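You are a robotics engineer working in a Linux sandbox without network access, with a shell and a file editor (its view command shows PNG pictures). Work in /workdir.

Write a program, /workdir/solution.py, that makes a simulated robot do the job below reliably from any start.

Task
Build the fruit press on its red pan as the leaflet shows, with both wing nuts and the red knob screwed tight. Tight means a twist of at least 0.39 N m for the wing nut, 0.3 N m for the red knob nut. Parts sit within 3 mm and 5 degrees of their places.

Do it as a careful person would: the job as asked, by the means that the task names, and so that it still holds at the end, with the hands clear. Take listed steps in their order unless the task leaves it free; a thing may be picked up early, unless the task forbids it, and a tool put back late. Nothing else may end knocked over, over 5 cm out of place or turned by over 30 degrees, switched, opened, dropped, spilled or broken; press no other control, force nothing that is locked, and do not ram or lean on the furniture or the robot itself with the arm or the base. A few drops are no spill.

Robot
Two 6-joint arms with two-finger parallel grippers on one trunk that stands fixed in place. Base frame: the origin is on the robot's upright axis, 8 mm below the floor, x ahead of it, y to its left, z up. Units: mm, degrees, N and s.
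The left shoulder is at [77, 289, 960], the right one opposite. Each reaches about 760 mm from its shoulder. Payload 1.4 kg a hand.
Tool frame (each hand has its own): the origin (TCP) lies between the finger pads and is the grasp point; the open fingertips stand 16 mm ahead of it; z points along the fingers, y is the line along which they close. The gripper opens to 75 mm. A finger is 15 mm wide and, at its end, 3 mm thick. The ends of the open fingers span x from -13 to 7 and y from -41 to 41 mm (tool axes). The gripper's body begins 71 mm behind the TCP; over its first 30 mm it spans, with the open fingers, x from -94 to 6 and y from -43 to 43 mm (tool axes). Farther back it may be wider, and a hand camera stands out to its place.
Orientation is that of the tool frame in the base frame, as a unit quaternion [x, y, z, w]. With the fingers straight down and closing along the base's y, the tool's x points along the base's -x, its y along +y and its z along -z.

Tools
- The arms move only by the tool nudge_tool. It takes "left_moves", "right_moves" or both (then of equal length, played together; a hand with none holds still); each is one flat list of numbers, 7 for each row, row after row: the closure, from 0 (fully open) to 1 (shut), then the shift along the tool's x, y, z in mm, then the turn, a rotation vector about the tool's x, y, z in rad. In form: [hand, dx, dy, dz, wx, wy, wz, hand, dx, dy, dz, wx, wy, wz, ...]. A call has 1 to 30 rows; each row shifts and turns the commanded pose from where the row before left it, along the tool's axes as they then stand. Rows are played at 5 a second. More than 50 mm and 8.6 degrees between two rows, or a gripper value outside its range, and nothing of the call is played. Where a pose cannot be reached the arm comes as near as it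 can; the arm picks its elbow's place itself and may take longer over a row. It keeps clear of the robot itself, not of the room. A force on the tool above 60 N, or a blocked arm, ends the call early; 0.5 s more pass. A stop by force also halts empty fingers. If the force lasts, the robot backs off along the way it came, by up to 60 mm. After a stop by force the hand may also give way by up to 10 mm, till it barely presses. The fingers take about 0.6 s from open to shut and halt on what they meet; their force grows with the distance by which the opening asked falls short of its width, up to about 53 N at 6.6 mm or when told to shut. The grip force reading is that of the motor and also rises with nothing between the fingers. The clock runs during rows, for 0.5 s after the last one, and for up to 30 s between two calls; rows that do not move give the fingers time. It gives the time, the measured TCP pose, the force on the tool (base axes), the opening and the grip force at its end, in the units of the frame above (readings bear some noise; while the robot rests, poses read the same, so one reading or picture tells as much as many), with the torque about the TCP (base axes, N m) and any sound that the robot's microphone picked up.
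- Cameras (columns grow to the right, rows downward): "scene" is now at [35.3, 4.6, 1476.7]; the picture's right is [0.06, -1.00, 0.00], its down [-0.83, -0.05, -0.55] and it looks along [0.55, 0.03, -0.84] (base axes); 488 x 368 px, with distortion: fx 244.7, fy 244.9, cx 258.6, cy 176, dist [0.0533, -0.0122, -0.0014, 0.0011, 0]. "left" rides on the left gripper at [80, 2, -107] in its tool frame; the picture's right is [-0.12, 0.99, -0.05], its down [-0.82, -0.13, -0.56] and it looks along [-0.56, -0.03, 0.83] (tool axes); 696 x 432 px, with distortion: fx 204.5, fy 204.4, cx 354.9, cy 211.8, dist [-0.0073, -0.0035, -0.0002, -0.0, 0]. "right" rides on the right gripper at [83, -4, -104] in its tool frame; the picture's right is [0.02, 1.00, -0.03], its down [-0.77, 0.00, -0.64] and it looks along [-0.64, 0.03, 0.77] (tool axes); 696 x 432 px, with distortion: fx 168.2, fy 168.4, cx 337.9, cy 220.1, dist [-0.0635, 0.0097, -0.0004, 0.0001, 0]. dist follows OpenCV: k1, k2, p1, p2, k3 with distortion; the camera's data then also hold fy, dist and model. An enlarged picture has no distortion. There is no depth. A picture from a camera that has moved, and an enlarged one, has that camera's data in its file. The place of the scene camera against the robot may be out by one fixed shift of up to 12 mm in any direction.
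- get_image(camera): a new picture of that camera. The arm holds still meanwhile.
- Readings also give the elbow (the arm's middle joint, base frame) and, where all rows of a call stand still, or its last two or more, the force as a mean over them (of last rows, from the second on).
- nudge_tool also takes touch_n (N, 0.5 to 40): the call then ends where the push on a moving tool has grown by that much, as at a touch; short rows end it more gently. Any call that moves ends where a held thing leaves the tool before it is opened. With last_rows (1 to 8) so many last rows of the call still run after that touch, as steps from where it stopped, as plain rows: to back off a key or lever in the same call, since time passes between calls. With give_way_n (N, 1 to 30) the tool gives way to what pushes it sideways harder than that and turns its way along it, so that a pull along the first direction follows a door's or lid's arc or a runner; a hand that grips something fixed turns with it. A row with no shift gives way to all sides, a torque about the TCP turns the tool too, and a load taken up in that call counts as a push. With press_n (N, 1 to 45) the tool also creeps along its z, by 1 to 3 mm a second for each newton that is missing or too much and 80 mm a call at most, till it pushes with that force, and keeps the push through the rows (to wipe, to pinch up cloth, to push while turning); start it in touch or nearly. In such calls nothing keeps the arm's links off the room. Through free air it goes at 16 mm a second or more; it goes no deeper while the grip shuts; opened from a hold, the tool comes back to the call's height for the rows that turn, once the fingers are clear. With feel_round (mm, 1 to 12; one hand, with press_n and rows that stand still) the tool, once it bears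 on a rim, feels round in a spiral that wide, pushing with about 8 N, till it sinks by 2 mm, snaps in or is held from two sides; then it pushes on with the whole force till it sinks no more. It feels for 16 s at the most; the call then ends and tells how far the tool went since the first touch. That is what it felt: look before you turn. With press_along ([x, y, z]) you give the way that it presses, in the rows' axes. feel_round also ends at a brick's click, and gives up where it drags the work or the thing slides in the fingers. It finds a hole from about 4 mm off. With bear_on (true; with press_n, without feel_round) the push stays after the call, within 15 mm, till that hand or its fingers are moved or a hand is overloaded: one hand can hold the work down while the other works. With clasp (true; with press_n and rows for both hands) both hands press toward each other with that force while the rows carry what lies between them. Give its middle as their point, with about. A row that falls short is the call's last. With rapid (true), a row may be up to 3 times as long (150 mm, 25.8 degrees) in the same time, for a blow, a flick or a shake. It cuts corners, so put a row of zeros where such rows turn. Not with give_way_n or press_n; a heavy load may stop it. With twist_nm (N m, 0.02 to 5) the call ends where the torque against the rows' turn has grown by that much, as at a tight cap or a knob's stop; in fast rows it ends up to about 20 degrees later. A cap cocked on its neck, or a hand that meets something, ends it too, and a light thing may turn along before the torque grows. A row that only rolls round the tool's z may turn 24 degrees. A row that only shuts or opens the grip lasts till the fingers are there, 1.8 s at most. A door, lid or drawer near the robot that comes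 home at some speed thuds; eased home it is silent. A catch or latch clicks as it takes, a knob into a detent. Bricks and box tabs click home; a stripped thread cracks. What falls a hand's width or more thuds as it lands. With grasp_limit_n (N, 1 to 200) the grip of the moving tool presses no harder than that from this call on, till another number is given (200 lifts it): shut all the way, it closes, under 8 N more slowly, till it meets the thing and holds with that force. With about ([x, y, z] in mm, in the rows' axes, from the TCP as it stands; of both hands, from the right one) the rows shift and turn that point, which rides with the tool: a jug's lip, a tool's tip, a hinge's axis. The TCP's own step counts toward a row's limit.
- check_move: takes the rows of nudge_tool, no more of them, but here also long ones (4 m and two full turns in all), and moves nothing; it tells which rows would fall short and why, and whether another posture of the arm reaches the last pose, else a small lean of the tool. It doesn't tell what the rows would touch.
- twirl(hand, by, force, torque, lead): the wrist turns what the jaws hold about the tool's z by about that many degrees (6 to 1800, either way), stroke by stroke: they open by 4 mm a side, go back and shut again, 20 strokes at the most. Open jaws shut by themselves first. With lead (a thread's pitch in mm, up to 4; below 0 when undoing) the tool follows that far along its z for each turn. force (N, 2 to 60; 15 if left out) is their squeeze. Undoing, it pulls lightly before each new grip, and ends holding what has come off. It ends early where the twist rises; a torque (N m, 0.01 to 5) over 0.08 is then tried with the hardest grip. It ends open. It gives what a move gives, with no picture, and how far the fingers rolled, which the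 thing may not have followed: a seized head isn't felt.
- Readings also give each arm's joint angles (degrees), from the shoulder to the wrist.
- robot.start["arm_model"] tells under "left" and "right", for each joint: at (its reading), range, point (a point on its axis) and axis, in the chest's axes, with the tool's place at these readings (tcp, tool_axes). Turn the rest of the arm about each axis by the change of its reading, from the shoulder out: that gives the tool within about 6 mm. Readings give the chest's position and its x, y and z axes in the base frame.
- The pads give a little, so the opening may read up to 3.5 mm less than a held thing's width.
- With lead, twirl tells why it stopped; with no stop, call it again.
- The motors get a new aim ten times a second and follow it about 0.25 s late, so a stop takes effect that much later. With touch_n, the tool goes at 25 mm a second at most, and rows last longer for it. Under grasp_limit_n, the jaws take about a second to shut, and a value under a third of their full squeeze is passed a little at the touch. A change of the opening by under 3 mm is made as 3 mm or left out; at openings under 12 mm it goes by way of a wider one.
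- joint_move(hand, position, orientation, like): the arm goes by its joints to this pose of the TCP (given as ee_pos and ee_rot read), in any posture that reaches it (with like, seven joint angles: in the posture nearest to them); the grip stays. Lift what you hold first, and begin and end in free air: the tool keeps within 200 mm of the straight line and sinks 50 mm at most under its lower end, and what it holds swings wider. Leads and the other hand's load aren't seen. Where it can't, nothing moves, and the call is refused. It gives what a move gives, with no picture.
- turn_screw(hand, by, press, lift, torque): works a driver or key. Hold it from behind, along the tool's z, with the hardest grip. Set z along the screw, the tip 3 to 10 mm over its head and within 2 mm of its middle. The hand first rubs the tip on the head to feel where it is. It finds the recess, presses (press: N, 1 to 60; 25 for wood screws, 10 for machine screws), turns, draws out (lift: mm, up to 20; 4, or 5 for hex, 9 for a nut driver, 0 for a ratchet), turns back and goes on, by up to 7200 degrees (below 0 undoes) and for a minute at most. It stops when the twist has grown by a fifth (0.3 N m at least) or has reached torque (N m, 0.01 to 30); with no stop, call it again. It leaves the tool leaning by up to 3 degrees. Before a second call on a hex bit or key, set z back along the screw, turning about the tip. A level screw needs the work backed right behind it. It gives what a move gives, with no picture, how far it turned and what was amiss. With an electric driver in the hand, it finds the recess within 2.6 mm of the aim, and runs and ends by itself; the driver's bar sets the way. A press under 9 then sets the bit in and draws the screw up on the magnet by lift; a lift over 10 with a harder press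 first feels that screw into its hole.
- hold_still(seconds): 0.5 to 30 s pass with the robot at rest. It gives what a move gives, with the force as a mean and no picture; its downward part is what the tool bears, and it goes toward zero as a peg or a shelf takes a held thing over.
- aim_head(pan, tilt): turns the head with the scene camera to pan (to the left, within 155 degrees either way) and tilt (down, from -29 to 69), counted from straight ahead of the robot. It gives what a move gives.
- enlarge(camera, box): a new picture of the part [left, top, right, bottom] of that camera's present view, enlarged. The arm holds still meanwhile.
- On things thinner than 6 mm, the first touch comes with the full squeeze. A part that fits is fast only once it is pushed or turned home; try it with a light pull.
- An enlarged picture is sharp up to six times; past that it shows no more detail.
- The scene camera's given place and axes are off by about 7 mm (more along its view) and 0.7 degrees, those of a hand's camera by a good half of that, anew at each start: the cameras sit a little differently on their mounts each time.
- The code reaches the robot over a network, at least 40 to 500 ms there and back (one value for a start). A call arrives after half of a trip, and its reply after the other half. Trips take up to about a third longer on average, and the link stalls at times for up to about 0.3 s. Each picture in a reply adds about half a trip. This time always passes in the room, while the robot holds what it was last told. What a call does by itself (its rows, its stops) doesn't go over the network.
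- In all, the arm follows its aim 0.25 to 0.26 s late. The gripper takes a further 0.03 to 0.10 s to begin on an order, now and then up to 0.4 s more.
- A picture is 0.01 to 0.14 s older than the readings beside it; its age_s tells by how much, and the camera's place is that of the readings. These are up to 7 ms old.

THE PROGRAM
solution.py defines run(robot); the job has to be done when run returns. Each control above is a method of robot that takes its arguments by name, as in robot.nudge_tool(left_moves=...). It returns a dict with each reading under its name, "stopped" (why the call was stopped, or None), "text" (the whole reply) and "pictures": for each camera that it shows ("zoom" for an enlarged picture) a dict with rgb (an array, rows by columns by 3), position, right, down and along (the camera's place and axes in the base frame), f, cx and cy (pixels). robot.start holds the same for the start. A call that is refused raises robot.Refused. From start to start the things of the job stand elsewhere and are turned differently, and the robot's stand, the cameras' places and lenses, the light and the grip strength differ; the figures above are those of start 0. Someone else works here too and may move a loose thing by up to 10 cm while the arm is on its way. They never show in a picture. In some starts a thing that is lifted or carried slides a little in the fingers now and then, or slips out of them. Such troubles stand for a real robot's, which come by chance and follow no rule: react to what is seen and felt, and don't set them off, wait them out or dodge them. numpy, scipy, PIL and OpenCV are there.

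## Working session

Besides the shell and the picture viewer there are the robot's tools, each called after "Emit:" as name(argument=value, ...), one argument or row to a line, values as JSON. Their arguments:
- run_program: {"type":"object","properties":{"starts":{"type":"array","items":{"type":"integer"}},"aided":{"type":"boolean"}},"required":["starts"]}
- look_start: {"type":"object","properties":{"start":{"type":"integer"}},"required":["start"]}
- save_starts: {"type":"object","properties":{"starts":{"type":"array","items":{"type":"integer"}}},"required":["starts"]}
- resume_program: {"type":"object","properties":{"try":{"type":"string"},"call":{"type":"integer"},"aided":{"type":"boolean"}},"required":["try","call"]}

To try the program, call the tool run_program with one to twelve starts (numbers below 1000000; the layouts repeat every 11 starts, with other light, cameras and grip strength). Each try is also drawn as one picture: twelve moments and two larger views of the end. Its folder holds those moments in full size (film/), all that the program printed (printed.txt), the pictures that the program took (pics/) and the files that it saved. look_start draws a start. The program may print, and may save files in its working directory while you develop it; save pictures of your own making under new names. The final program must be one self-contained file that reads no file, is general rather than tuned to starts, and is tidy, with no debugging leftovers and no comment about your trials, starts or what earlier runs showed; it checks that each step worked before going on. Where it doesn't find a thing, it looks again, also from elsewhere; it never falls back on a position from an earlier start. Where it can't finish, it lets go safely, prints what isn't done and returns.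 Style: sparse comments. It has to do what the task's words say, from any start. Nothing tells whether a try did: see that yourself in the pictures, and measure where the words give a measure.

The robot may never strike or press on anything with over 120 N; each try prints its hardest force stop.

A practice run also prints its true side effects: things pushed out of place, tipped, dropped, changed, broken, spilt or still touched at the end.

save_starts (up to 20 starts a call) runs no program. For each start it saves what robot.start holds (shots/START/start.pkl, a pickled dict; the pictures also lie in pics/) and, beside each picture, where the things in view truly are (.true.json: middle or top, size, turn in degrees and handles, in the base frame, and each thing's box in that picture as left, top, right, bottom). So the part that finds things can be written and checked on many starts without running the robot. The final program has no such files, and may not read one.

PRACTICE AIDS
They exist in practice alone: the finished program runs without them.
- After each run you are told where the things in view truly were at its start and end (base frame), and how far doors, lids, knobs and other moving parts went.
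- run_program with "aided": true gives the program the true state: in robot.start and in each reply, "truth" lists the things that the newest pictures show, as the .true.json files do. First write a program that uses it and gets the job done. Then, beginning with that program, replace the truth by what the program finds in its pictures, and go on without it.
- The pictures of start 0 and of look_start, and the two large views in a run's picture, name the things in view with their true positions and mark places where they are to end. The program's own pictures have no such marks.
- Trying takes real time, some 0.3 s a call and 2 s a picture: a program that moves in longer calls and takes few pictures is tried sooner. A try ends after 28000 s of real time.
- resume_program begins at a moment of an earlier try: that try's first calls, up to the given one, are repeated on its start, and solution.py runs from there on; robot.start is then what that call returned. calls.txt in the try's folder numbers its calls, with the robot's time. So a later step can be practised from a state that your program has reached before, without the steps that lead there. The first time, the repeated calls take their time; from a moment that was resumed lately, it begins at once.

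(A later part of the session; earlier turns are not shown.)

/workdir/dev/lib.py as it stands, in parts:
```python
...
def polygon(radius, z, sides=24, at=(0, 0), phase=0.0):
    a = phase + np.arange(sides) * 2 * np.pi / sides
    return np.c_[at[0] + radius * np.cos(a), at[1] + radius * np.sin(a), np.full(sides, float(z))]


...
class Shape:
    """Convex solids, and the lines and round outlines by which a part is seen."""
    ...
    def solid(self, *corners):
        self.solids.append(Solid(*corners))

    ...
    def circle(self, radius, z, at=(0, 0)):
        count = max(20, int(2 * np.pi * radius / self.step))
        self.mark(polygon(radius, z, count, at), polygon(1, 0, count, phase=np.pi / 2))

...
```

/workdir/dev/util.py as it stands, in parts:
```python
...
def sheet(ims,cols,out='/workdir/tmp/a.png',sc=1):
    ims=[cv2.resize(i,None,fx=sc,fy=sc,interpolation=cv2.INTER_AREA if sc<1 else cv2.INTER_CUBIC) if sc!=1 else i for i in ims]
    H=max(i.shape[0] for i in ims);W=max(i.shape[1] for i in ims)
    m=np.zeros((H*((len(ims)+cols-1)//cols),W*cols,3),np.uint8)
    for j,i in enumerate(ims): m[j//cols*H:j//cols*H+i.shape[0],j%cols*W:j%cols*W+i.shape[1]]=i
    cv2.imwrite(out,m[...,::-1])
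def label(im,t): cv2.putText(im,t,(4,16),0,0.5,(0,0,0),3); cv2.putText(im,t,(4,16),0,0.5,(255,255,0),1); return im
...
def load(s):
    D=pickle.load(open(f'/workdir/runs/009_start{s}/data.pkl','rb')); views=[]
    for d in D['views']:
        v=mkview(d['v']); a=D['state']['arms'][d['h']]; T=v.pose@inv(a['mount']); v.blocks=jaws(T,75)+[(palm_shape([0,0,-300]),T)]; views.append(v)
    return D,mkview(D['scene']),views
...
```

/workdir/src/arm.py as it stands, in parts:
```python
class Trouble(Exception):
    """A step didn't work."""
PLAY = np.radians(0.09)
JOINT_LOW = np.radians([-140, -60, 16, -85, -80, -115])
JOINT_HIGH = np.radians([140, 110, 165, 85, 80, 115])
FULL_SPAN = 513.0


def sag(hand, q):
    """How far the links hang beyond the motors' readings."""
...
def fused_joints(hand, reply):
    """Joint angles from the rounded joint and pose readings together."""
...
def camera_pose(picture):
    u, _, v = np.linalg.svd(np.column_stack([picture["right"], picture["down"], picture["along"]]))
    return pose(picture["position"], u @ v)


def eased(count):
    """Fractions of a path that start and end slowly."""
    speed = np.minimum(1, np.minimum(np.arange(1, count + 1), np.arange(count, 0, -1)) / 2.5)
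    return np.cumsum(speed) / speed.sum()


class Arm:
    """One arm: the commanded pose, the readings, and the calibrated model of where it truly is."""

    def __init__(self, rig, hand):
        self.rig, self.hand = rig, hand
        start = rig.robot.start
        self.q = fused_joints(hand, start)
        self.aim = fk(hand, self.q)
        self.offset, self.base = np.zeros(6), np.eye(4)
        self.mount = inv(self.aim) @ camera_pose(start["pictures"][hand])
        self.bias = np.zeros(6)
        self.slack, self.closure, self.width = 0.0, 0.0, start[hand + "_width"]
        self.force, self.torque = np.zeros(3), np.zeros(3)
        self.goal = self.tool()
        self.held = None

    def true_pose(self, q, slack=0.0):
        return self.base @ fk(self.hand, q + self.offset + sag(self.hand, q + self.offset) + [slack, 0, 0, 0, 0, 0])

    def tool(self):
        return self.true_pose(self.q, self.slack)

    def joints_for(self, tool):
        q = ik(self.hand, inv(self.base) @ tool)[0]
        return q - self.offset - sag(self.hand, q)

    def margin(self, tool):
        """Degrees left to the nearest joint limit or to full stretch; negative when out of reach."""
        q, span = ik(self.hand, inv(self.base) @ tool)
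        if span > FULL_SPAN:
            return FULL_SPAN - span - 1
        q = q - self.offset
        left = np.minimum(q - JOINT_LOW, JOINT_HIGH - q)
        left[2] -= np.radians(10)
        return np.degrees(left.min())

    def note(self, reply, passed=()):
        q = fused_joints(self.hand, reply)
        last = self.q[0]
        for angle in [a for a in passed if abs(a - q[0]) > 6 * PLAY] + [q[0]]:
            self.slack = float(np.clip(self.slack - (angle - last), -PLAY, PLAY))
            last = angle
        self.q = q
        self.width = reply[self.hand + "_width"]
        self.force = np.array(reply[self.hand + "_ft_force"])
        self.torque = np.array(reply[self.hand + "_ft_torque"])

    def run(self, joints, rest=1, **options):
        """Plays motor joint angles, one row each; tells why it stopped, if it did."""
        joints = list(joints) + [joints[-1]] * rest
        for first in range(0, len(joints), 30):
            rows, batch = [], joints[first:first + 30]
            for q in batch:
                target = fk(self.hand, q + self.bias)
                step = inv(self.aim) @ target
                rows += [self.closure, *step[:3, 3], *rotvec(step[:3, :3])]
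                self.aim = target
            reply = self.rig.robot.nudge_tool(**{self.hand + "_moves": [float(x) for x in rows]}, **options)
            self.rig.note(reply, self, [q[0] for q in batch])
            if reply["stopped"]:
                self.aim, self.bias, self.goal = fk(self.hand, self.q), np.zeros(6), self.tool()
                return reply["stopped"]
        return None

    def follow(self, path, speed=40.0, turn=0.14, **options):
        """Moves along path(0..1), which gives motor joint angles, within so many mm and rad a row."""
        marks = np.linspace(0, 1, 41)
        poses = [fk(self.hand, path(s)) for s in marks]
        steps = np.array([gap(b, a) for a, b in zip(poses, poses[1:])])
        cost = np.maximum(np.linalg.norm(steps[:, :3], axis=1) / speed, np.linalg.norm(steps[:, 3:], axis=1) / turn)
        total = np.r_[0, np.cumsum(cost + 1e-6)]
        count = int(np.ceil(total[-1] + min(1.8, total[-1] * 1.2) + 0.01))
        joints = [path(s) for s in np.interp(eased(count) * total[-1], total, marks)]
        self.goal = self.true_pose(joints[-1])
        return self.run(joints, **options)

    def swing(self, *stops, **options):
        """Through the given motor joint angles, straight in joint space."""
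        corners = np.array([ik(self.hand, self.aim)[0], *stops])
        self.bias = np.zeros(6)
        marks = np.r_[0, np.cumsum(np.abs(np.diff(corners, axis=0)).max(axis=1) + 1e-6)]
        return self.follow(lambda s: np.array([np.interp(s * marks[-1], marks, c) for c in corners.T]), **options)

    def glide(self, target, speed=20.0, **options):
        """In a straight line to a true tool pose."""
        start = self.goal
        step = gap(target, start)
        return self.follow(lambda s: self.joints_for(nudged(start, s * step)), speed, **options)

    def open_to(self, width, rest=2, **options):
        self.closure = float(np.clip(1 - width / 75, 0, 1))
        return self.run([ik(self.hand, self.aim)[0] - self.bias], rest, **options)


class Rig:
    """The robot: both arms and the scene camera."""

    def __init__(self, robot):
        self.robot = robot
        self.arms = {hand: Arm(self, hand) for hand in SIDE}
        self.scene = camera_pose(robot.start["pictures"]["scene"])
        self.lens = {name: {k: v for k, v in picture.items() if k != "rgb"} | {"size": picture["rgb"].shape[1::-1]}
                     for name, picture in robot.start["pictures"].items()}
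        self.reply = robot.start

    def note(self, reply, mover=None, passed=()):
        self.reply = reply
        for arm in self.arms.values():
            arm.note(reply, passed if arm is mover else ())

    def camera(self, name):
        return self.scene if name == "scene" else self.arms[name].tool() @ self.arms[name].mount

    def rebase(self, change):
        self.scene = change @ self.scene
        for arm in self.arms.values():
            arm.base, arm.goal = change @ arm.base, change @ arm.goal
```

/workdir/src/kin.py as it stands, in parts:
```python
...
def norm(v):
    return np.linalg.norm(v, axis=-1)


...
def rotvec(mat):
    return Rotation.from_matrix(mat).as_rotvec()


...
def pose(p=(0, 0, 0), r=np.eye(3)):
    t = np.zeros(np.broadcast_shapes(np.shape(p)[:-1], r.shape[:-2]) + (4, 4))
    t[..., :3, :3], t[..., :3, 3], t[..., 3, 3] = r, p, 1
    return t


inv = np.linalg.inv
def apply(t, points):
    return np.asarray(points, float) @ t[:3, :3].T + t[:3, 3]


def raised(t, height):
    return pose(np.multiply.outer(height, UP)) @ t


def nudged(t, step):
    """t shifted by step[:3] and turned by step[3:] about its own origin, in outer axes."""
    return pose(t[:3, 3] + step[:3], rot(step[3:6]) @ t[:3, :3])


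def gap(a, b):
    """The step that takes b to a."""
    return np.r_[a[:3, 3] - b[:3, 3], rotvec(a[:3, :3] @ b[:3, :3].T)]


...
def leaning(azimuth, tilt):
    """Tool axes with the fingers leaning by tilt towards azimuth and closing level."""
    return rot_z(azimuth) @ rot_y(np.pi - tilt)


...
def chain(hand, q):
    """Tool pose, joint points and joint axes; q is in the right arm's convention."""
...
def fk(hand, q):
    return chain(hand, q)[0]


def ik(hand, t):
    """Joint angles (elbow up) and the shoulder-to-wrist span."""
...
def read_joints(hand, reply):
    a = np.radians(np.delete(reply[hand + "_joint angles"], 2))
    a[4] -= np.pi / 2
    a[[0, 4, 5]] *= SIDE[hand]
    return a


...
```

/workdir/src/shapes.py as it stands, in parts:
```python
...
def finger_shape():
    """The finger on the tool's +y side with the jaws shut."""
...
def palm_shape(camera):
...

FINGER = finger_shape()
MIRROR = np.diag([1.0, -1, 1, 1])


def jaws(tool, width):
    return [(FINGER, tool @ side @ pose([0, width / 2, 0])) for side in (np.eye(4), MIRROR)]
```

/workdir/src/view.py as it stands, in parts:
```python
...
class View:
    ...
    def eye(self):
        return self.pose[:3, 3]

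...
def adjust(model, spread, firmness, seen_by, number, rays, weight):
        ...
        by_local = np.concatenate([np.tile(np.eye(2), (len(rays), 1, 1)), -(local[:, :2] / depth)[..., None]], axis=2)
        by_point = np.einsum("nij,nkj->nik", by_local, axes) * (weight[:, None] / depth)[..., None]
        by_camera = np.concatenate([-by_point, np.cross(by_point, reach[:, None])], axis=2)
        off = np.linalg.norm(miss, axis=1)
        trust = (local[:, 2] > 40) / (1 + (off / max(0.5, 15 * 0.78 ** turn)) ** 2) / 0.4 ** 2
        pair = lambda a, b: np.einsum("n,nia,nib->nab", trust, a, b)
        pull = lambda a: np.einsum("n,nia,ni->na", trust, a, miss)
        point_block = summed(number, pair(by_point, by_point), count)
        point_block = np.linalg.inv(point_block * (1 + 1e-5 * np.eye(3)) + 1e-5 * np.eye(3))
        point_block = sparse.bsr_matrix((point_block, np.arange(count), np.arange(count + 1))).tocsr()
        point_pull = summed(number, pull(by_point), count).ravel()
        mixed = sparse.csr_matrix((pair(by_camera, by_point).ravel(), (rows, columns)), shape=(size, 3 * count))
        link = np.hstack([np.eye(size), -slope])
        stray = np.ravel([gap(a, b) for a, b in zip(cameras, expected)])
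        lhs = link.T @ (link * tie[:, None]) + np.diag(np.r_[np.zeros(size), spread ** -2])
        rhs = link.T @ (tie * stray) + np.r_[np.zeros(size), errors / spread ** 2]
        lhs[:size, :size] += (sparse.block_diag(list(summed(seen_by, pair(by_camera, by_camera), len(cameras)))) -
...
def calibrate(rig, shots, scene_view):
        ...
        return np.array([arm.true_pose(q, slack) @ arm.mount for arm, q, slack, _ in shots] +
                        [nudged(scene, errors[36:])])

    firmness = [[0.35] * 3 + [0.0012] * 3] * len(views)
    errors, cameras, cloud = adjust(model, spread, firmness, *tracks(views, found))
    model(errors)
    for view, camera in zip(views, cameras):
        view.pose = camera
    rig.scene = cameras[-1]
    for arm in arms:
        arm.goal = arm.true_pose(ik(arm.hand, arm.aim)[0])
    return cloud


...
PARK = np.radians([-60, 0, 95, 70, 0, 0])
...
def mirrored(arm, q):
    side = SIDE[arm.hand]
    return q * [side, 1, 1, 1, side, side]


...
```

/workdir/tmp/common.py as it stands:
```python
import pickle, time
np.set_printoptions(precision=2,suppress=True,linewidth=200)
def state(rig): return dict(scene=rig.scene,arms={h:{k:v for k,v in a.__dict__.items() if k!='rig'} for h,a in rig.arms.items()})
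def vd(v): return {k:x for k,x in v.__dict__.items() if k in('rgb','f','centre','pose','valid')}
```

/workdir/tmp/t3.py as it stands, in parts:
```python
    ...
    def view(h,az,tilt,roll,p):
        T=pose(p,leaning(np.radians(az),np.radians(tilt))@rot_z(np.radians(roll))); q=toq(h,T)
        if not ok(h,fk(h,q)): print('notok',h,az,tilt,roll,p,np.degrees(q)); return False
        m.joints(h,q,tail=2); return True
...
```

```bash
cd /workdir && python3 - <<'E'
s=open('src/arm.py').read()
a=s.index("class Arm:"); b=s.index("class Rig:")
s=s[:a]+'''class Arm:
    """One arm: what it is told, what it reads, and the calibrated model of where it truly is."""

    def __init__(self, rig, hand):
        self.rig, self.hand = rig, hand
        start = rig.robot.start
        self.q = self.wish = fused_joints(hand, start)
        self.aim = self.goal = fk(hand, self.q)
        self.offset, self.base = np.zeros(6), np.eye(4)
        self.mount = inv(self.aim) @ camera_pose(start["pictures"][hand])
        self.palm = palm_shape(self.mount[:3, 3])
        self.bias, self.way = np.zeros(6), np.zeros(6)
        self.slack, self.closure, self.width = 0.0, 0.0, start[hand + "_width"]
        self.force, self.torque = np.zeros(3), np.zeros(3)

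    def true_joints(self, q, slack=0.0):
        return q + self.offset + sag(self.hand, q + self.offset) + [slack, 0, 0, 0, 0, 0]

    def true_pose(self, q, slack=0.0):
        return self.base @ fk(self.hand, self.true_joints(q, slack))

    def tool(self):
        return self.true_pose(self.q, self.slack)

    def posture(self, tool):
        return ik(self.hand, inv(self.base) @ tool)

    def joints_for(self, tool):
        q = self.posture(tool)[0]
        return q - self.offset - sag(self.hand, q)

    def margin(self, tool):
        """Degrees left to the nearest joint limit or to full stretch; negative when out of reach."""
        q = self.posture(tool)[0] - self.offset
        return np.degrees(np.minimum(q - JOINT_LOW, JOINT_HIGH - q).min(axis=-1))

    def links(self, tool):
        """Points along the middle of the upper arm, the forearm and the wrist."""
        _, points, axes = chain(self.hand, self.posture(tool)[0])
        shoulder, elbow, bend, wrist = np.moveaxis(points[..., 1:5, :], -2, 0)
        ends = [(shoulder, elbow), (elbow, bend), (bend, wrist), (wrist - 60 * axes[..., 4, :], wrist + 60 * axes[..., 4, :])]
        return apply(self.base, np.concatenate([np.linspace(a, b, 8, axis=-2) for a, b in ends], axis=-2)[..., 3:, :])

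    def blocks(self):
        """The arm's shapes, where they are now."""
        tool = self.tool()
        return jaws(tool, self.width) + [(self.palm, tool)] + [(LINK, pose(p)) for p in self.links(tool)[::2]]

    def note(self, reply, passed=()):
        q = fused_joints(self.hand, reply)
        last = self.q[0]
        for angle in [a for a in passed if abs(a - q[0]) > 6 * PLAY] + [q[0]]:
            self.slack = float(np.clip(self.slack - (angle - last), -PLAY, PLAY))
            last = angle
        self.q = q
        self.width = reply[self.hand + "_width"]
        self.force = np.array(reply[self.hand + "_ft_force"])
        self.torque = np.array(reply[self.hand + "_ft_torque"])

    def trim(self):
        """Takes the joints' present lag as their load's doing, so that further rows make up for it."""
        lag = np.clip(self.wish - self.q, -0.03, 0.03)
        self.bias, self.wish = self.bias + lag, self.wish - lag

    def run(self, joints, rest=1, **options):
        """Plays motor joint angles, one row each, leading each joint by its friction; tells why it stopped, if it did."""
        joints = list(joints) + [joints[-1]] * rest
        for first in range(0, len(joints), 30):
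            rows, batch, before = [], joints[first:first + 30], (self.aim, self.wish, self.way)
            for q in batch:
                self.way = np.where(np.abs(q - self.wish) > CREEP, np.sign(q - self.wish), self.way)
                target = fk(self.hand, q + self.bias + DRAG * self.way)
                step = inv(self.aim) @ target
                rows += [self.closure, *step[:3, 3], *rotvec(step[:3, :3])]
                self.aim, self.wish = target, q
            try:
                reply = self.rig.robot.nudge_tool(**{self.hand + "_moves": [float(x) for x in rows]}, **options)
            except self.rig.robot.Refused as refusal:
                self.aim, self.wish, self.way = before
                raise Trouble(f"a move was refused ({refusal})")
            self.rig.note(reply, self, [q[0] for q in batch])
            if reply["stopped"]:
                self.aim, self.wish, self.goal = fk(self.hand, self.q), self.q, self.tool()
                self.bias, self.way = np.zeros(6), np.zeros(6)
                return reply["stopped"]
        return None

    def rows(self, path, speed=38.0, turn=0.115):
        """Motor joint angles along path(0..1), within so many mm and rad a row."""
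        marks = np.linspace(0, 1, 31)
        poses = fk(self.hand, np.array([path(s) for s in marks]))
        steps = np.array([gap(b, a) for a, b in zip(poses, poses[1:])])
        total = np.r_[0, np.cumsum(np.maximum(norm(steps[:, :3]) / speed, norm(steps[:, 3:]) / turn) + 1e-6)]
        count = int(np.ceil(total[-1] + min(1.8, total[-1] * 1.2) + 0.01))
        return [path(s) for s in np.interp(eased(count) * total[-1], total, marks)]

    def line(self, start, end, speed=38.0):
        step = gap(end, start)
        return self.rows(lambda s: self.joints_for(nudged(start, s * step)), speed)

    def arc(self, start, end):
        return self.rows(lambda s: start + s * (end - start))

    def swing(self, q, **options):
        """Straight in joint space to the given motor angles."""
        self.goal = self.true_pose(q)
        return self.run(self.arc(self.wish, q), **options)

    def glide(self, target, speed=20.0, **options):
        """In a straight line to a true tool pose."""
        start, self.goal = self.true_pose(self.wish), target
        return self.run(self.line(start, target, speed), **options)

    def miss(self, point=None):
        """How far a point that rides with the tool still is from its goal."""
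        point = self.goal[:3, 3] if point is None else point
        return point - apply(self.tool() @ inv(self.goal), point)

    def settle(self, target, within=0.4, point=None):
        """Brings the tool to a pose in free air."""
        self.goal = target
        for _ in range(5):
            if norm(self.miss(point) * [1, 1, 0.5]) < within and norm(gap(target, self.tool())[3:]) < within / 90:
                break
            self.trim()
            if self.glide(target, 10):
                break

    def open_to(self, width, rest=1, **options):
        self.closure = float(np.clip(1 - width / 75, 0, 1))
        return self.run([self.wish], rest, **options)


'''+s[b:]
s=s.replace('''JOINT_LOW = np.radians([-140, -60, 16, -85, -80, -115])
JOINT_HIGH = np.radians([140, 110, 165, 85, 80, 115])
FULL_SPAN = 513.0
''','''DRAG = np.radians([0.17, 0.3, 0.34, 0.3, 0.34, 0.13])
CREEP = np.radians([0.02, 0.03, 0.04, 0.05, 0.05, 0.06])
JOINT_LOW = np.radians([-140, -60, 28, -85, -80, -115])
JOINT_HIGH = np.radians([140, 110, 165, 85, 80, 115])
''')
s=s.replace("""            arm.base, arm.goal = change @ arm.base, change @ arm.goal""","""            arm.base = change @ arm.base
            arm.goal = arm.true_pose(arm.wish)""")
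open('src/arm.py','w').write(s)
s=open('src/view.py').read()
s=s.replace('''    rig.scene = cameras[-1]
    for arm in arms:
        arm.goal = arm.true_pose(ik(arm.hand, arm.aim)[0])
''','''    rig.scene = cameras[-1]
''')
open('src/view.py','w').write(s)
s=open('src/shapes.py').read()
s=s.replace('''FINGER = finger_shape()
''','''FINGER = finger_shape()
LINK = Shape()
LINK.solid(polygon(28, -45, 6), polygon(52, 0, 6), polygon(28, 45, 6))
''')
open('src/shapes.py','w').write(s)
for f in 'fit','survey':
    s=open(f'src/{f}.py').read().replace('np.linalg.inv(','inv(')
    open(f'src/{f}.py','w').write(s)
E
cat build.py; cat > tmp/t7.py <<'E'
def run(robot):
    rig=Rig(robot); rng=np.random.default_rng(0); log=[]
    for arm in rig.arms.values(): arm.swing(mirrored(arm,PARK))
    arm=rig.arms['right']
    def rec(tag): log.append((tag,ik('right',arm.aim)[0],arm.wish.copy(),arm.q.copy(),arm.way.copy(),arm.miss(),arm.force,arm.torque))
    for p,az,t in ([480,-100,1000],.5,.4),([600,-100,1000],0,.9),([400,-300,980],-.8,0):
        T=pose(p,leaning(az,t)); arm.trim(); arm.swing(arm.joints_for(T)); rec('swing')
        for k in range(5):
            T=nudged(T,np.r_[rng.normal(0,1.5,3),rng.normal(0,.01,3)])
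            for i in range(3): arm.trim(); arm.glide(T,10); rec('set%d'%i)
        for k in range(3):
            T=raised(T,-8); arm.trim(); arm.glide(T,5); rec('down')
        robot.hold_still(seconds=5); arm.run([arm.wish]); rec('wait')
    pickle.dump(log,open('log.pkl','wb'))
    for tag in 'swing','set0','set1','set2','down','wait':
        m=np.array([l[5] for l in log if l[0]==tag]); print(tag,np.sqrt((m**2).mean(0)),np.abs(m).max(0))
E
python3 build.py tmp/common.py tmp/t7.py
```

```text
import sys,os
MODS=[m for m in ['head','kin','arm','view','solid','shapes','fit','survey','plan','job'] if os.path.exists(f'/workdir/src/{m}.py')]
src=''.join(open(f'/workdir/src/{m}.py').read() for m in MODS)
open('/workdir/dev/lib.py','w').write(src)
extra=''.join('\n\n'+open(f).read() for f in sys.argv[1:])
open('/workdir/solution.py','w').write(src+extra)
```

Emit:
run_program(
  starts=[0,2,3],
  aided=true,
)

```text
start 0: the program ran to its end; ended at 95 s after 65 calls; force stops 0; side effects: none; picture: runs/010_start0/film.png
truly, at the start (base frame, mm): press pan middle [570.0, 83.0, 839.0], turned -96.0 degrees; foot ring middle [574.0, 381.0, 762.0], turned -129.0 degrees; oak stave middle [499.0, -147.0, 800.0], turned -137.0 degrees; oak stave middle [573.0, -178.0, 800.0], turned -81.0 degrees; oak stave middle [472.0, -121.0, 800.0], turned 86.0 degrees; oak stave middle [688.0, -291.0, 795.0], turned 127.0 degrees; oak stave middle [663.0, -112.0, 795.0], turned 3.0 degrees; oak stave middle [727.0, -131.0, 795.0], turned -101.0 degrees; oak stave middle [772.0, -175.0, 795.0], turned 62.0 degrees; oak stave middle [678.0, -192.0, 795.0], turned 173.0 degrees; long sleeve middle [522.0, -255.0, 783.0], turned 155.0 degrees; short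 sleeve middle [468.0, -259.0, 774.0], turned -105.0 degrees; long sleeve middle [487.0, -203.0, 783.0], turned -140.0 degrees; short sleeve middle [477.0, -321.0, 774.0], turned -8.0 degrees; top hoop middle [414.0, 365.0, 762.0], turned -92.0 degrees; press plate middle [408.0, -158.0, 815.0], turned 114.0 degrees
truly, at the end (base frame, mm): press pan middle [570.0, 83.0, 839.0], turned -96.0 degrees; foot ring middle [574.0, 381.0, 762.0], turned -129.0 degrees; oak stave middle [499.0, -147.0, 800.0], turned -137.0 degrees; oak stave middle [573.0, -178.0, 800.0], turned -81.0 degrees; oak stave middle [472.0, -121.0, 800.0], turned 86.0 degrees; oak stave middle [688.0, -291.0, 795.0], turned 127.0 degrees; oak stave middle [663.0, -112.0, 795.0], turned 3.0 degrees; oak stave middle [727.0, -131.0, 795.0], turned -101.0 degrees; oak stave middle [772.0, -175.0, 795.0], turned 62.0 degrees; oak stave middle [678.0, -192.0, 795.0], turned 173.0 degrees; long sleeve middle [522.0, -255.0, 783.0], turned 155.0 degrees; short sleeve middle [468.0, -259.0, 774.0], turned -105.0 degrees; long sleeve middle [487.0, -203.0, 783.0], turned -140.0 degrees; short sleeve middle [477.0, -321.0, 774.0], turned -8.0 degrees; top hoop middle [414.0, 365.0, 762.0], turned -92.0 degrees; press plate middle [408.0, -158.0, 815.0], turned 114.0 degrees
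swing [0.75 1.42 1.28] [1.08 2.19 1.71]
set0 [0.94 1.46 1.69] [2.67 2.9  4.34]
set1 [0.76 0.98 1.62] [2.42 1.56 3.03]
set2 [1.02 1.05 2.18] [2.76 2.31 5.48]
down [0.71 1.26 1.77] [1.26 2.16 2.76]
wait [0.97 1.7  0.83] [1.32 2.16 1.29]

start 2: the program ran to its end; ended at 103 s after 65 calls; force stops 0; side effects: none; picture: runs/010_start2/film.png
truly, at the start (base frame, mm): press pan middle [496.0, -108.0, 824.0], turned -77.0 degrees; foot ring middle [344.0, 139.0, 746.0], turned 85.0 degrees; oak stave middle [543.0, -373.0, 784.0], turned -70.0 degrees; oak stave middle [422.0, -390.0, 784.0], turned 102.0 degrees; oak stave middle [478.0, -370.0, 784.0], turned 29.0 degrees; oak stave middle [500.0, -514.0, 784.0], turned 85.0 degrees; oak stave middle [655.0, -417.0, 779.0], turned 28.0 degrees; oak stave middle [639.0, -356.0, 779.0], turned 123.0 degrees; oak stave middle [644.0, -535.0, 779.0], turned 29.0 degrees; oak stave middle [674.0, -484.0, 779.0], turned 143.0 degrees; long sleeve middle [442.0, -355.0, 768.0], turned -18.0 degrees; short sleeve middle [492.0, -421.0, 758.0], turned 5.0 degrees; long sleeve middle [431.0, -312.0, 768.0], turned 76.0 degrees; short sleeve middle [458.0, -520.0, 758.0], turned 92.0 degrees; top hoop middle [517.0, 145.0, 746.0], turned 74.0 degrees; press plate middle [365.0, -344.0, 800.0], turned -75.0 degrees
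truly, at the end (base frame, mm): press pan middle [496.0, -108.0, 824.0], turned -77.0 degrees; foot ring middle [344.0, 139.0, 746.0], turned 85.0 degrees; oak stave middle [543.0, -373.0, 784.0], turned -70.0 degrees; oak stave middle [422.0, -390.0, 784.0], turned 102.0 degrees; oak stave middle [478.0, -370.0, 784.0], turned 29.0 degrees; oak stave middle [500.0, -514.0, 784.0], turned 85.0 degrees; oak stave middle [655.0, -417.0, 779.0], turned 28.0 degrees; oak stave middle [639.0, -356.0, 779.0], turned 123.0 degrees; oak stave middle [644.0, -535.0, 779.0], turned 29.0 degrees; oak stave middle [674.0, -484.0, 779.0], turned 143.0 degrees; long sleeve middle [442.0, -355.0, 768.0], turned -18.0 degrees; short sleeve middle [492.0, -421.0, 758.0], turned 5.0 degrees; long sleeve middle [431.0, -312.0, 768.0], turned 76.0 degrees; short sleeve middle [458.0, -520.0, 758.0], turned 92.0 degrees; top hoop middle [517.0, 145.0, 746.0], turned 74.0 degrees; press plate middle [365.0, -344.0, 800.0], turned -75.0 degrees
swing [1.48 1.8  1.43] [2.25 2.22 2.35]
set0 [1.14 1.34 2.39] [2.79 3.44 4.98]
set1 [1.33 0.78 2.08] [3.49 1.48 4.29]
set2 [1.42 0.89 2.03] [3.24 1.85 3.81]
down [0.79 1.01 1.38] [1.69 1.54 2.84]
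wait [0.32 1.24 0.91] [0.41 1.54 1.13]

start 3: the program ran to its end; ended at 100 s after 65 calls; force stops 0; side effects: none; picture: runs/010_start3/film.png
truly, at the start (base frame, mm): press pan middle [559.0, 142.0, 829.0], turned -69.0 degrees; foot ring middle [379.0, 401.0, 747.0], turned -42.0 degrees; oak stave middle [534.0, -119.0, 787.0], turned 96.0 degrees; oak stave middle [540.0, -178.0, 787.0], turned 96.0 degrees; oak stave middle [573.0, -228.0, 787.0], turned 97.0 degrees; oak stave middle [583.0, -323.0, 787.0], turned 139.0 degrees; oak stave middle [779.0, -256.0, 782.0], turned 6.0 degrees; oak stave middle [685.0, -169.0, 782.0], turned -108.0 degrees; oak stave middle [711.0, -230.0, 782.0], turned 133.0 degrees; oak stave middle [678.0, -96.0, 782.0], turned 93.0 degrees; long sleeve middle [456.0, -234.0, 770.0], turned 76.0 degrees; short sleeve middle [453.0, -127.0, 760.0], turned -156.0 degrees; long sleeve middle [460.0, -195.0, 770.0], turned 178.0 degrees; short sleeve middle [507.0, -290.0, 760.0], turned -54.0 degrees; top hoop middle [540.0, 424.0, 747.0], turned 136.0 degrees; press plate middle [375.0, -158.0, 804.0], turned -167.0 degrees
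truly, at the end (base frame, mm): press pan middle [559.0, 142.0, 829.0], turned -69.0 degrees; foot ring middle [379.0, 401.0, 747.0], turned -42.0 degrees; oak stave middle [534.0, -119.0, 787.0], turned 96.0 degrees; oak stave middle [540.0, -178.0, 787.0], turned 96.0 degrees; oak stave middle [573.0, -228.0, 787.0], turned 97.0 degrees; oak stave middle [583.0, -323.0, 787.0], turned 139.0 degrees; oak stave middle [779.0, -256.0, 782.0], turned 6.0 degrees; oak stave middle [685.0, -169.0, 782.0], turned -108.0 degrees; oak stave middle [711.0, -230.0, 782.0], turned 133.0 degrees; oak stave middle [678.0, -96.0, 782.0], turned 93.0 degrees; long sleeve middle [456.0, -234.0, 770.0], turned 76.0 degrees; short sleeve middle [453.0, -127.0, 760.0], turned -156.0 degrees; long sleeve middle [460.0, -195.0, 770.0], turned 178.0 degrees; short sleeve middle [507.0, -290.0, 760.0], turned -54.0 degrees; top hoop middle [540.0, 424.0, 747.0], turned 136.0 degrees; press plate middle [375.0, -158.0, 804.0], turned -167.0 degrees
swing [1.62 0.75 2.9 ] [2.14 1.17 4.54]
set0 [2.02 1.46 3.25] [3.9  2.73 8.28]
set1 [1.75 1.33 3.  ] [3.67 2.98 6.24]
set2 [2.07 1.42 2.82] [5.14 2.26 8.28]
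down [0.88 1.02 0.82] [1.43 1.47 1.28]
wait [0.81 1.07 0.59] [1.05 1.28 0.86]
```

```bash
cd /workdir && cat > tmp/g.py <<'E'
import pickle,numpy as np
np.set_printoptions(precision=2,suppress=True,linewidth=200,floatmode='fixed',sign=' ')
for s in (3,0):
  L=pickle.load(open(f'runs/010_start{s}/log.pkl','rb')); p=L[19]
  print('tag  dcmd | dq | cmd-q | way')
  for l in L[20:40 if s==3 else 33]:
    d=np.degrees; print(l[0][:4],d(l[1]-p[1]),d(l[3]-p[3]),d(l[1]-l[3]),''.join('+' if w>0 else '-' for w in l[4])); p=l
E
python3 tmp/g.py; sed -n 24,32p runs/010_start3/calls.txt | cut -c1-200
```

```text
tag  dcmd | dq | cmd-q | way
swin [ -1.88   4.58  -1.50 -28.03  18.73  19.06] [ -1.62   3.94  -1.40 -28.03  19.02  18.87] [-0.15  0.30  0.18 -0.33  0.08  0.18] -+--++
set0 [-0.01 -1.03  2.01 -0.29 -1.42  0.24] [-0.13 -0.34  2.61 -0.97 -1.35  0.27] [-0.03 -0.39 -0.42  0.36  0.01  0.15] --+--+
set1 [ 0.46 -0.09 -1.96  1.29  1.29 -0.03] [ 0.27 -0.32 -1.81  1.22  0.98  0.12] [ 0.16 -0.16 -0.57  0.42  0.33  0.01] +--+++
set2 [-0.49  0.83  1.21 -1.13 -1.05 -0.40] [-0.24  0.43  0.48 -0.52 -0.49 -0.09] [-0.08  0.25  0.15 -0.19 -0.23 -0.31] -++---
set0 [-0.19 -2.13  2.47 -2.24 -1.08 -0.46] [-0.20 -1.30  2.42 -2.21 -1.11 -0.67] [-0.07 -0.58  0.20 -0.22 -0.20 -0.09] --+---
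set1 [ 0.01 -0.23  0.05 -0.03  0.04  0.48] [ 0.03 -0.49  0.48 -0.53 -0.02 -0.02] [-0.09 -0.32 -0.22  0.28 -0.14  0.41] --+--+
set2 [-0.02  0.86 -1.11  1.10  0.74  0.24] [-0.04  0.41 -1.57  1.63  0.39  0.61] [-0.06  0.13  0.24 -0.24  0.20  0.03] -+-+++
set0 [-0.23  0.97 -1.21  0.72 -2.18 -1.42] [-0.20  0.99 -1.10  0.62 -2.12 -1.22] [-0.09  0.12  0.13 -0.14  0.13 -0.17] -+-+--
set1 [-0.03 -0.02 -0.11  0.10  1.29  0.32] [-0.06 -0.01 -0.15  0.15  1.31  0.09] [-0.06  0.11  0.17 -0.19  0.12  0.06] -+-+++
set2 [ 0.37 -0.01  0.72 -0.05 -1.37 -0.03] [ 0.18 -0.01  0.73 -0.26 -1.09  0.12] [ 0.13  0.11  0.16  0.03 -0.16 -0.09] ++++-+
set0 [ 0.04  1.05 -3.23  1.12  1.35 -1.03] [ 0.06  1.08 -3.48  1.42  1.21 -0.87] [ 0.11  0.08  0.41 -0.28 -0.01 -0.25] ++-++-
set1 [-0.02 -0.03  1.62 -0.90 -1.22  0.10] [ 0.13  0.21  1.70 -0.91 -0.91 -0.06] [-0.04 -0.16  0.33 -0.28 -0.32 -0.10] +++---
set2 [-0.49 -0.84 -1.44  1.20  1.05  0.41] [-0.41 -0.49 -0.74  0.64  0.52  0.22] [-0.11 -0.50 -0.37  0.28  0.22  0.09] ---+++
set0 [ 0.81 -0.77  2.60 -2.20  0.25  0.40] [ 0.41 -1.06  2.35 -1.95  0.41  0.42] [ 0.28 -0.21 -0.12  0.04  0.06  0.07] +-+-++
set1 [ 0.06  0.89 -1.11  0.95 -0.84 -0.02] [ 0.10  0.34 -1.25  0.98 -0.63  0.20] [ 0.24  0.33  0.02  0.01 -0.15 -0.15] ++-+-+
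set2 [-0.38 -0.65  1.50 -1.23  1.15 -0.48] [-0.15  0.01  0.82 -0.58  0.82 -0.33] [ 0.01 -0.34  0.70 -0.64  0.17 -0.30] --+-+-
down [ 0.45 -0.12  1.90 -1.89 -1.03  0.11] [ 0.21  0.05  1.73 -1.69 -0.93 -0.20] [ 0.24 -0.51  0.87 -0.85  0.07  0.02] +-+---
down [-0.44 -0.15  1.97 -2.02  1.26  0.58] [-0.16 -0.32  2.77 -2.95  1.15  0.31] [-0.04 -0.34  0.07  0.09  0.18  0.29] --+-++
down [ 0.05  0.85  0.89 -0.84 -1.25  0.01] [ 0.06  0.18  1.05 -0.85 -0.85  0.20] [-0.05  0.33 -0.09  0.10 -0.22  0.10] -++--+
wait [ 0.00  0.00  0.00  0.00  0.00  0.00] [ 0.00  0.00  0.00  0.00  0.00  0.00] [-0.05  0.33 -0.09  0.10 -0.22  0.10] -++--+
tag  dcmd | dq | cmd-q | way
swin [ -1.37   4.63  -1.50 -27.98  20.27  19.36] [ -1.47   3.93  -0.83 -28.05  19.78  19.08] [-0.13  0.41 -0.24 -0.31  0.29  0.15] -+--++
set0 [ 0.01 -0.97  1.44 -0.21 -1.31  0.07] [-0.01 -0.27  1.33 -0.49 -0.99  0.13] [-0.10 -0.28 -0.13 -0.04 -0.04  0.09] --+--+
set1 [ 0.36 -0.09 -1.25  0.88  1.03 -0.06] [ 0.23 -0.06 -1.22  0.85  0.77  0.03] [ 0.03 -0.31 -0.17 -0.01  0.23  0.01] +--+++
set2 [-0.55 -0.03  1.32 -1.18 -1.09 -0.34] [-0.40 -0.04  0.79 -0.80 -1.06 -0.25] [-0.13 -0.31  0.37 -0.39  0.19 -0.09] --+---
set0 [-0.10 -1.33  2.28 -2.00 -0.55 -0.24] [ 0.02 -0.97  2.14 -1.77 -0.01 -0.04] [-0.25 -0.67  0.51 -0.63 -0.35 -0.28] --+---
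set1 [-0.12 -0.36  0.14 -0.23 -0.54 -0.19] [-0.09 -0.78  1.01 -1.01 -0.50 -0.28] [-0.28 -0.24 -0.36  0.15 -0.39 -0.19] --+---
set2 [-0.03  1.02 -1.55  1.38 -0.04  0.35] [-0.04  0.34 -1.81  1.50 -0.11  0.02] [-0.26  0.44 -0.10  0.03 -0.32  0.13] -+-+-+
set0 [-0.24  1.20 -1.42  1.12 -1.09 -0.98] [-0.29  1.27 -1.14  0.90 -1.09 -0.67] [-0.21  0.37 -0.38  0.26 -0.32 -0.18] -+-+--
set1 [ 0.40 -0.67 -0.28  0.22 -0.00 -0.06] [ 0.23 -0.16 -0.25  0.12 -0.13 -0.28] [-0.04 -0.14 -0.42  0.36 -0.20  0.04] +--+--
set2 [-0.51  0.69 -0.03  0.10  0.80  0.48] [-0.38  0.46 -0.83  0.72  0.30  0.47] [-0.18  0.08  0.37 -0.26  0.30  0.05] -+-+++
set0 [ 0.73  0.68 -1.06  0.28  0.09 -1.14] [ 0.41  0.65 -0.71  0.07  0.23 -0.83] [ 0.14  0.11  0.03 -0.04  0.16 -0.26] ++-++-
set1 [-0.36  0.03 -0.35  0.22 -0.82 -0.05] [-0.07  0.09 -0.38  0.10 -0.31 -0.20] [-0.16  0.05  0.06  0.07 -0.35 -0.10] -+-+--
set2 [ 0.39 -0.66  0.04  0.11  0.85  0.41] [ 0.23 -0.24  0.53 -0.08  0.59  0.22] [ 0.00 -0.37 -0.43  0.26 -0.09  0.09] +--+++
24 41.4 s nudge_tool
25 42.6 s nudge_tool
26 43.8 s nudge_tool
27 45.0 s nudge_tool
28 46.0 s nudge_tool
29 47.0 s nudge_tool
30 48.1 s nudge_tool
31 49.1 s nudge_tool
32 50.1 s nudge_tool
```

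```bash
cd /workdir && cat > tmp/t7.py <<'E'
def run(robot):
    global DRAG
    DRAG=DRAG*0
    rig=Rig(robot); log=[]
    for arm in rig.arms.values(): arm.swing(mirrored(arm,PARK))
    arm=rig.arms['right']
    def rec(tag): log.append((tag,ik('right',arm.aim)[0],arm.q.copy(),read_joints('right',rig.reply),arm.force,arm.torque,rig.reply['text']))
    arm.swing(arm.joints_for(pose([480,-200,1000],leaning(.3,.6)))); rec('0')
    for j,st,n in (2,.08,14),(5,.08,8),(2,.5,5),(5,.5,4),(1,.08,14),(1,.5,5),(0,.3,5):
        for sg in (1,-1):
            for k in range(n): arm.run([arm.wish+np.eye(6)[j]*np.radians(st*sg)],0); rec(f'{j} {st*sg}')
    pickle.dump(log,open('log.pkl','wb'))
E
python3 build.py tmp/common.py tmp/t7.py
```

```text
(no output)
```

Emit:
run_program(
  starts=[3],
  aided=true,
)

```text
start 3: the program ran to its end; ended at 100 s after 113 calls; force stops 0; side effects: none; picture: runs/011_start3/film.png
truly, at the start (base frame, mm): press pan middle [559.0, 142.0, 829.0], turned -69.0 degrees; foot ring middle [379.0, 401.0, 747.0], turned -42.0 degrees; oak stave middle [534.0, -119.0, 787.0], turned 96.0 degrees; oak stave middle [540.0, -178.0, 787.0], turned 96.0 degrees; oak stave middle [573.0, -228.0, 787.0], turned 97.0 degrees; oak stave middle [583.0, -323.0, 787.0], turned 139.0 degrees; oak stave middle [779.0, -256.0, 782.0], turned 6.0 degrees; oak stave middle [685.0, -169.0, 782.0], turned -108.0 degrees; oak stave middle [711.0, -230.0, 782.0], turned 133.0 degrees; oak stave middle [678.0, -96.0, 782.0], turned 93.0 degrees; long sleeve middle [456.0, -234.0, 770.0], turned 76.0 degrees; short sleeve middle [453.0, -127.0, 760.0], turned -156.0 degrees; long sleeve middle [460.0, -195.0, 770.0], turned 178.0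 degrees; short sleeve middle [507.0, -290.0, 760.0], turned -54.0 degrees; top hoop middle [540.0, 424.0, 747.0], turned 136.0 degrees; press plate middle [375.0, -158.0, 804.0], turned -167.0 degrees
truly, at the end (base frame, mm): press pan middle [559.0, 142.0, 829.0], turned -69.0 degrees; foot ring middle [379.0, 401.0, 747.0], turned -42.0 degrees; oak stave middle [534.0, -119.0, 787.0], turned 96.0 degrees; oak stave middle [540.0, -178.0, 787.0], turned 96.0 degrees; oak stave middle [573.0, -228.0, 787.0], turned 97.0 degrees; oak stave middle [583.0, -323.0, 787.0], turned 139.0 degrees; oak stave middle [779.0, -256.0, 782.0], turned 6.0 degrees; oak stave middle [685.0, -169.0, 782.0], turned -108.0 degrees; oak stave middle [711.0, -230.0, 782.0], turned 133.0 degrees; oak stave middle [678.0, -96.0, 782.0], turned 93.0 degrees; long sleeve middle [456.0, -234.0, 770.0], turned 76.0 degrees; short sleeve middle [453.0, -127.0, 760.0], turned -156.0 degrees; long sleeve middle [460.0, -195.0, 770.0], turned 178.0 degrees; short sleeve middle [507.0, -290.0, 760.0], turned -54.0 degrees; top hoop middle [540.0, 424.0, 747.0], turned 136.0 degrees; press plate middle [375.0, -158.0, 804.0], turned -167.0 degrees
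```

```bash
cd /workdir && python3 -c "import matplotlib" ; cat >> dev/util.py <<'E'
def plot(series,H=130,W=1200):
    ims=[]
    for name,ys in series:
        ys=np.atleast_2d(ys); lo,hi=ys.min()-1e-6,ys.max()+1e-6; im=np.full((H,W,3),255,np.uint8); im[-1]=0
        for y,c in zip(ys,[(200,0,0),(0,0,220),(0,150,0),(0,0,0)]):
            P=np.c_[np.linspace(5,W-5,len(y)),(hi-y)/(hi-lo)*(H-10)+5].astype(np.int32); cv2.polylines(im,[P],False,c,1,cv2.LINE_AA)
            for p in P: cv2.circle(im,tuple(map(int,p)),2,c,-1)
        ims.append(label(im,f'{name} {lo:.2f}..{hi:.2f}'))
    sheet(ims,1)
E
cat > tmp/g.py <<'E'
import sys; sys.path.insert(0,'/workdir/dev')
from util import *
L=pickle.load(open('runs/011_start3/log.pkl','rb')); C=np.degrees([l[1] for l in L]); Q=np.degrees([l[2] for l in L])
plot([(f'J{j+1}',[C[:,j]-C[0,j],Q[:,j]-C[0,j]]) for j in range(6)]); print(L[5][-1])
E
python3 tmp/g.py
```

```text
time_s: 14.9
left_ee_pos: [204.2, 550.7, 1018.0]
left_ee_rot: [-0.496, 0.859, 0.066, 0.112]
left_ft_force: [0.3, -0.1, 0.5]
left_ft_torque: [0.01, -0.01, 0.02]
left_width: 75.0
left_gripper_force: 0.1
left_joint angles: [-60.1, 0.1, 0.0, 95.1, 69.9, 90.0, -0.1]
left_elbow: [69.9, 318.0, 1224.0]
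right_ee_pos: [479.0, -200.9, 1000.2]
right_ee_rot: [-0.14, 0.945, 0.045, 0.292]
right_ft_force: [-0.9, 0.5, -0.4]
right_ft_torque: [0.02, -0.02, 0.01]
right_width: 75.0
right_gripper_force: 0.1
right_joint angles: [12.7, 13.0, 0.0, 89.4, 43.3, 87.4, -3.4]
right_elbow: [137.1, -283.2, 1217.0]
right joints allow a turn about the tool's z of: [120.0, -110.0]
chest position: [0.1, 0.1, 960.1]
chest axes: [[1.0, 0.0, 0.0], [0.0, 1.0, 0.0], [0.0, 0.0, 1.0]]
head pan, tilt: [3.5, 53.7]Traceback (most recent call last):
  File "<string>", line 1, in <module>
    import matplotlib
ModuleNotFoundError: No module named 'matplotlib'
```

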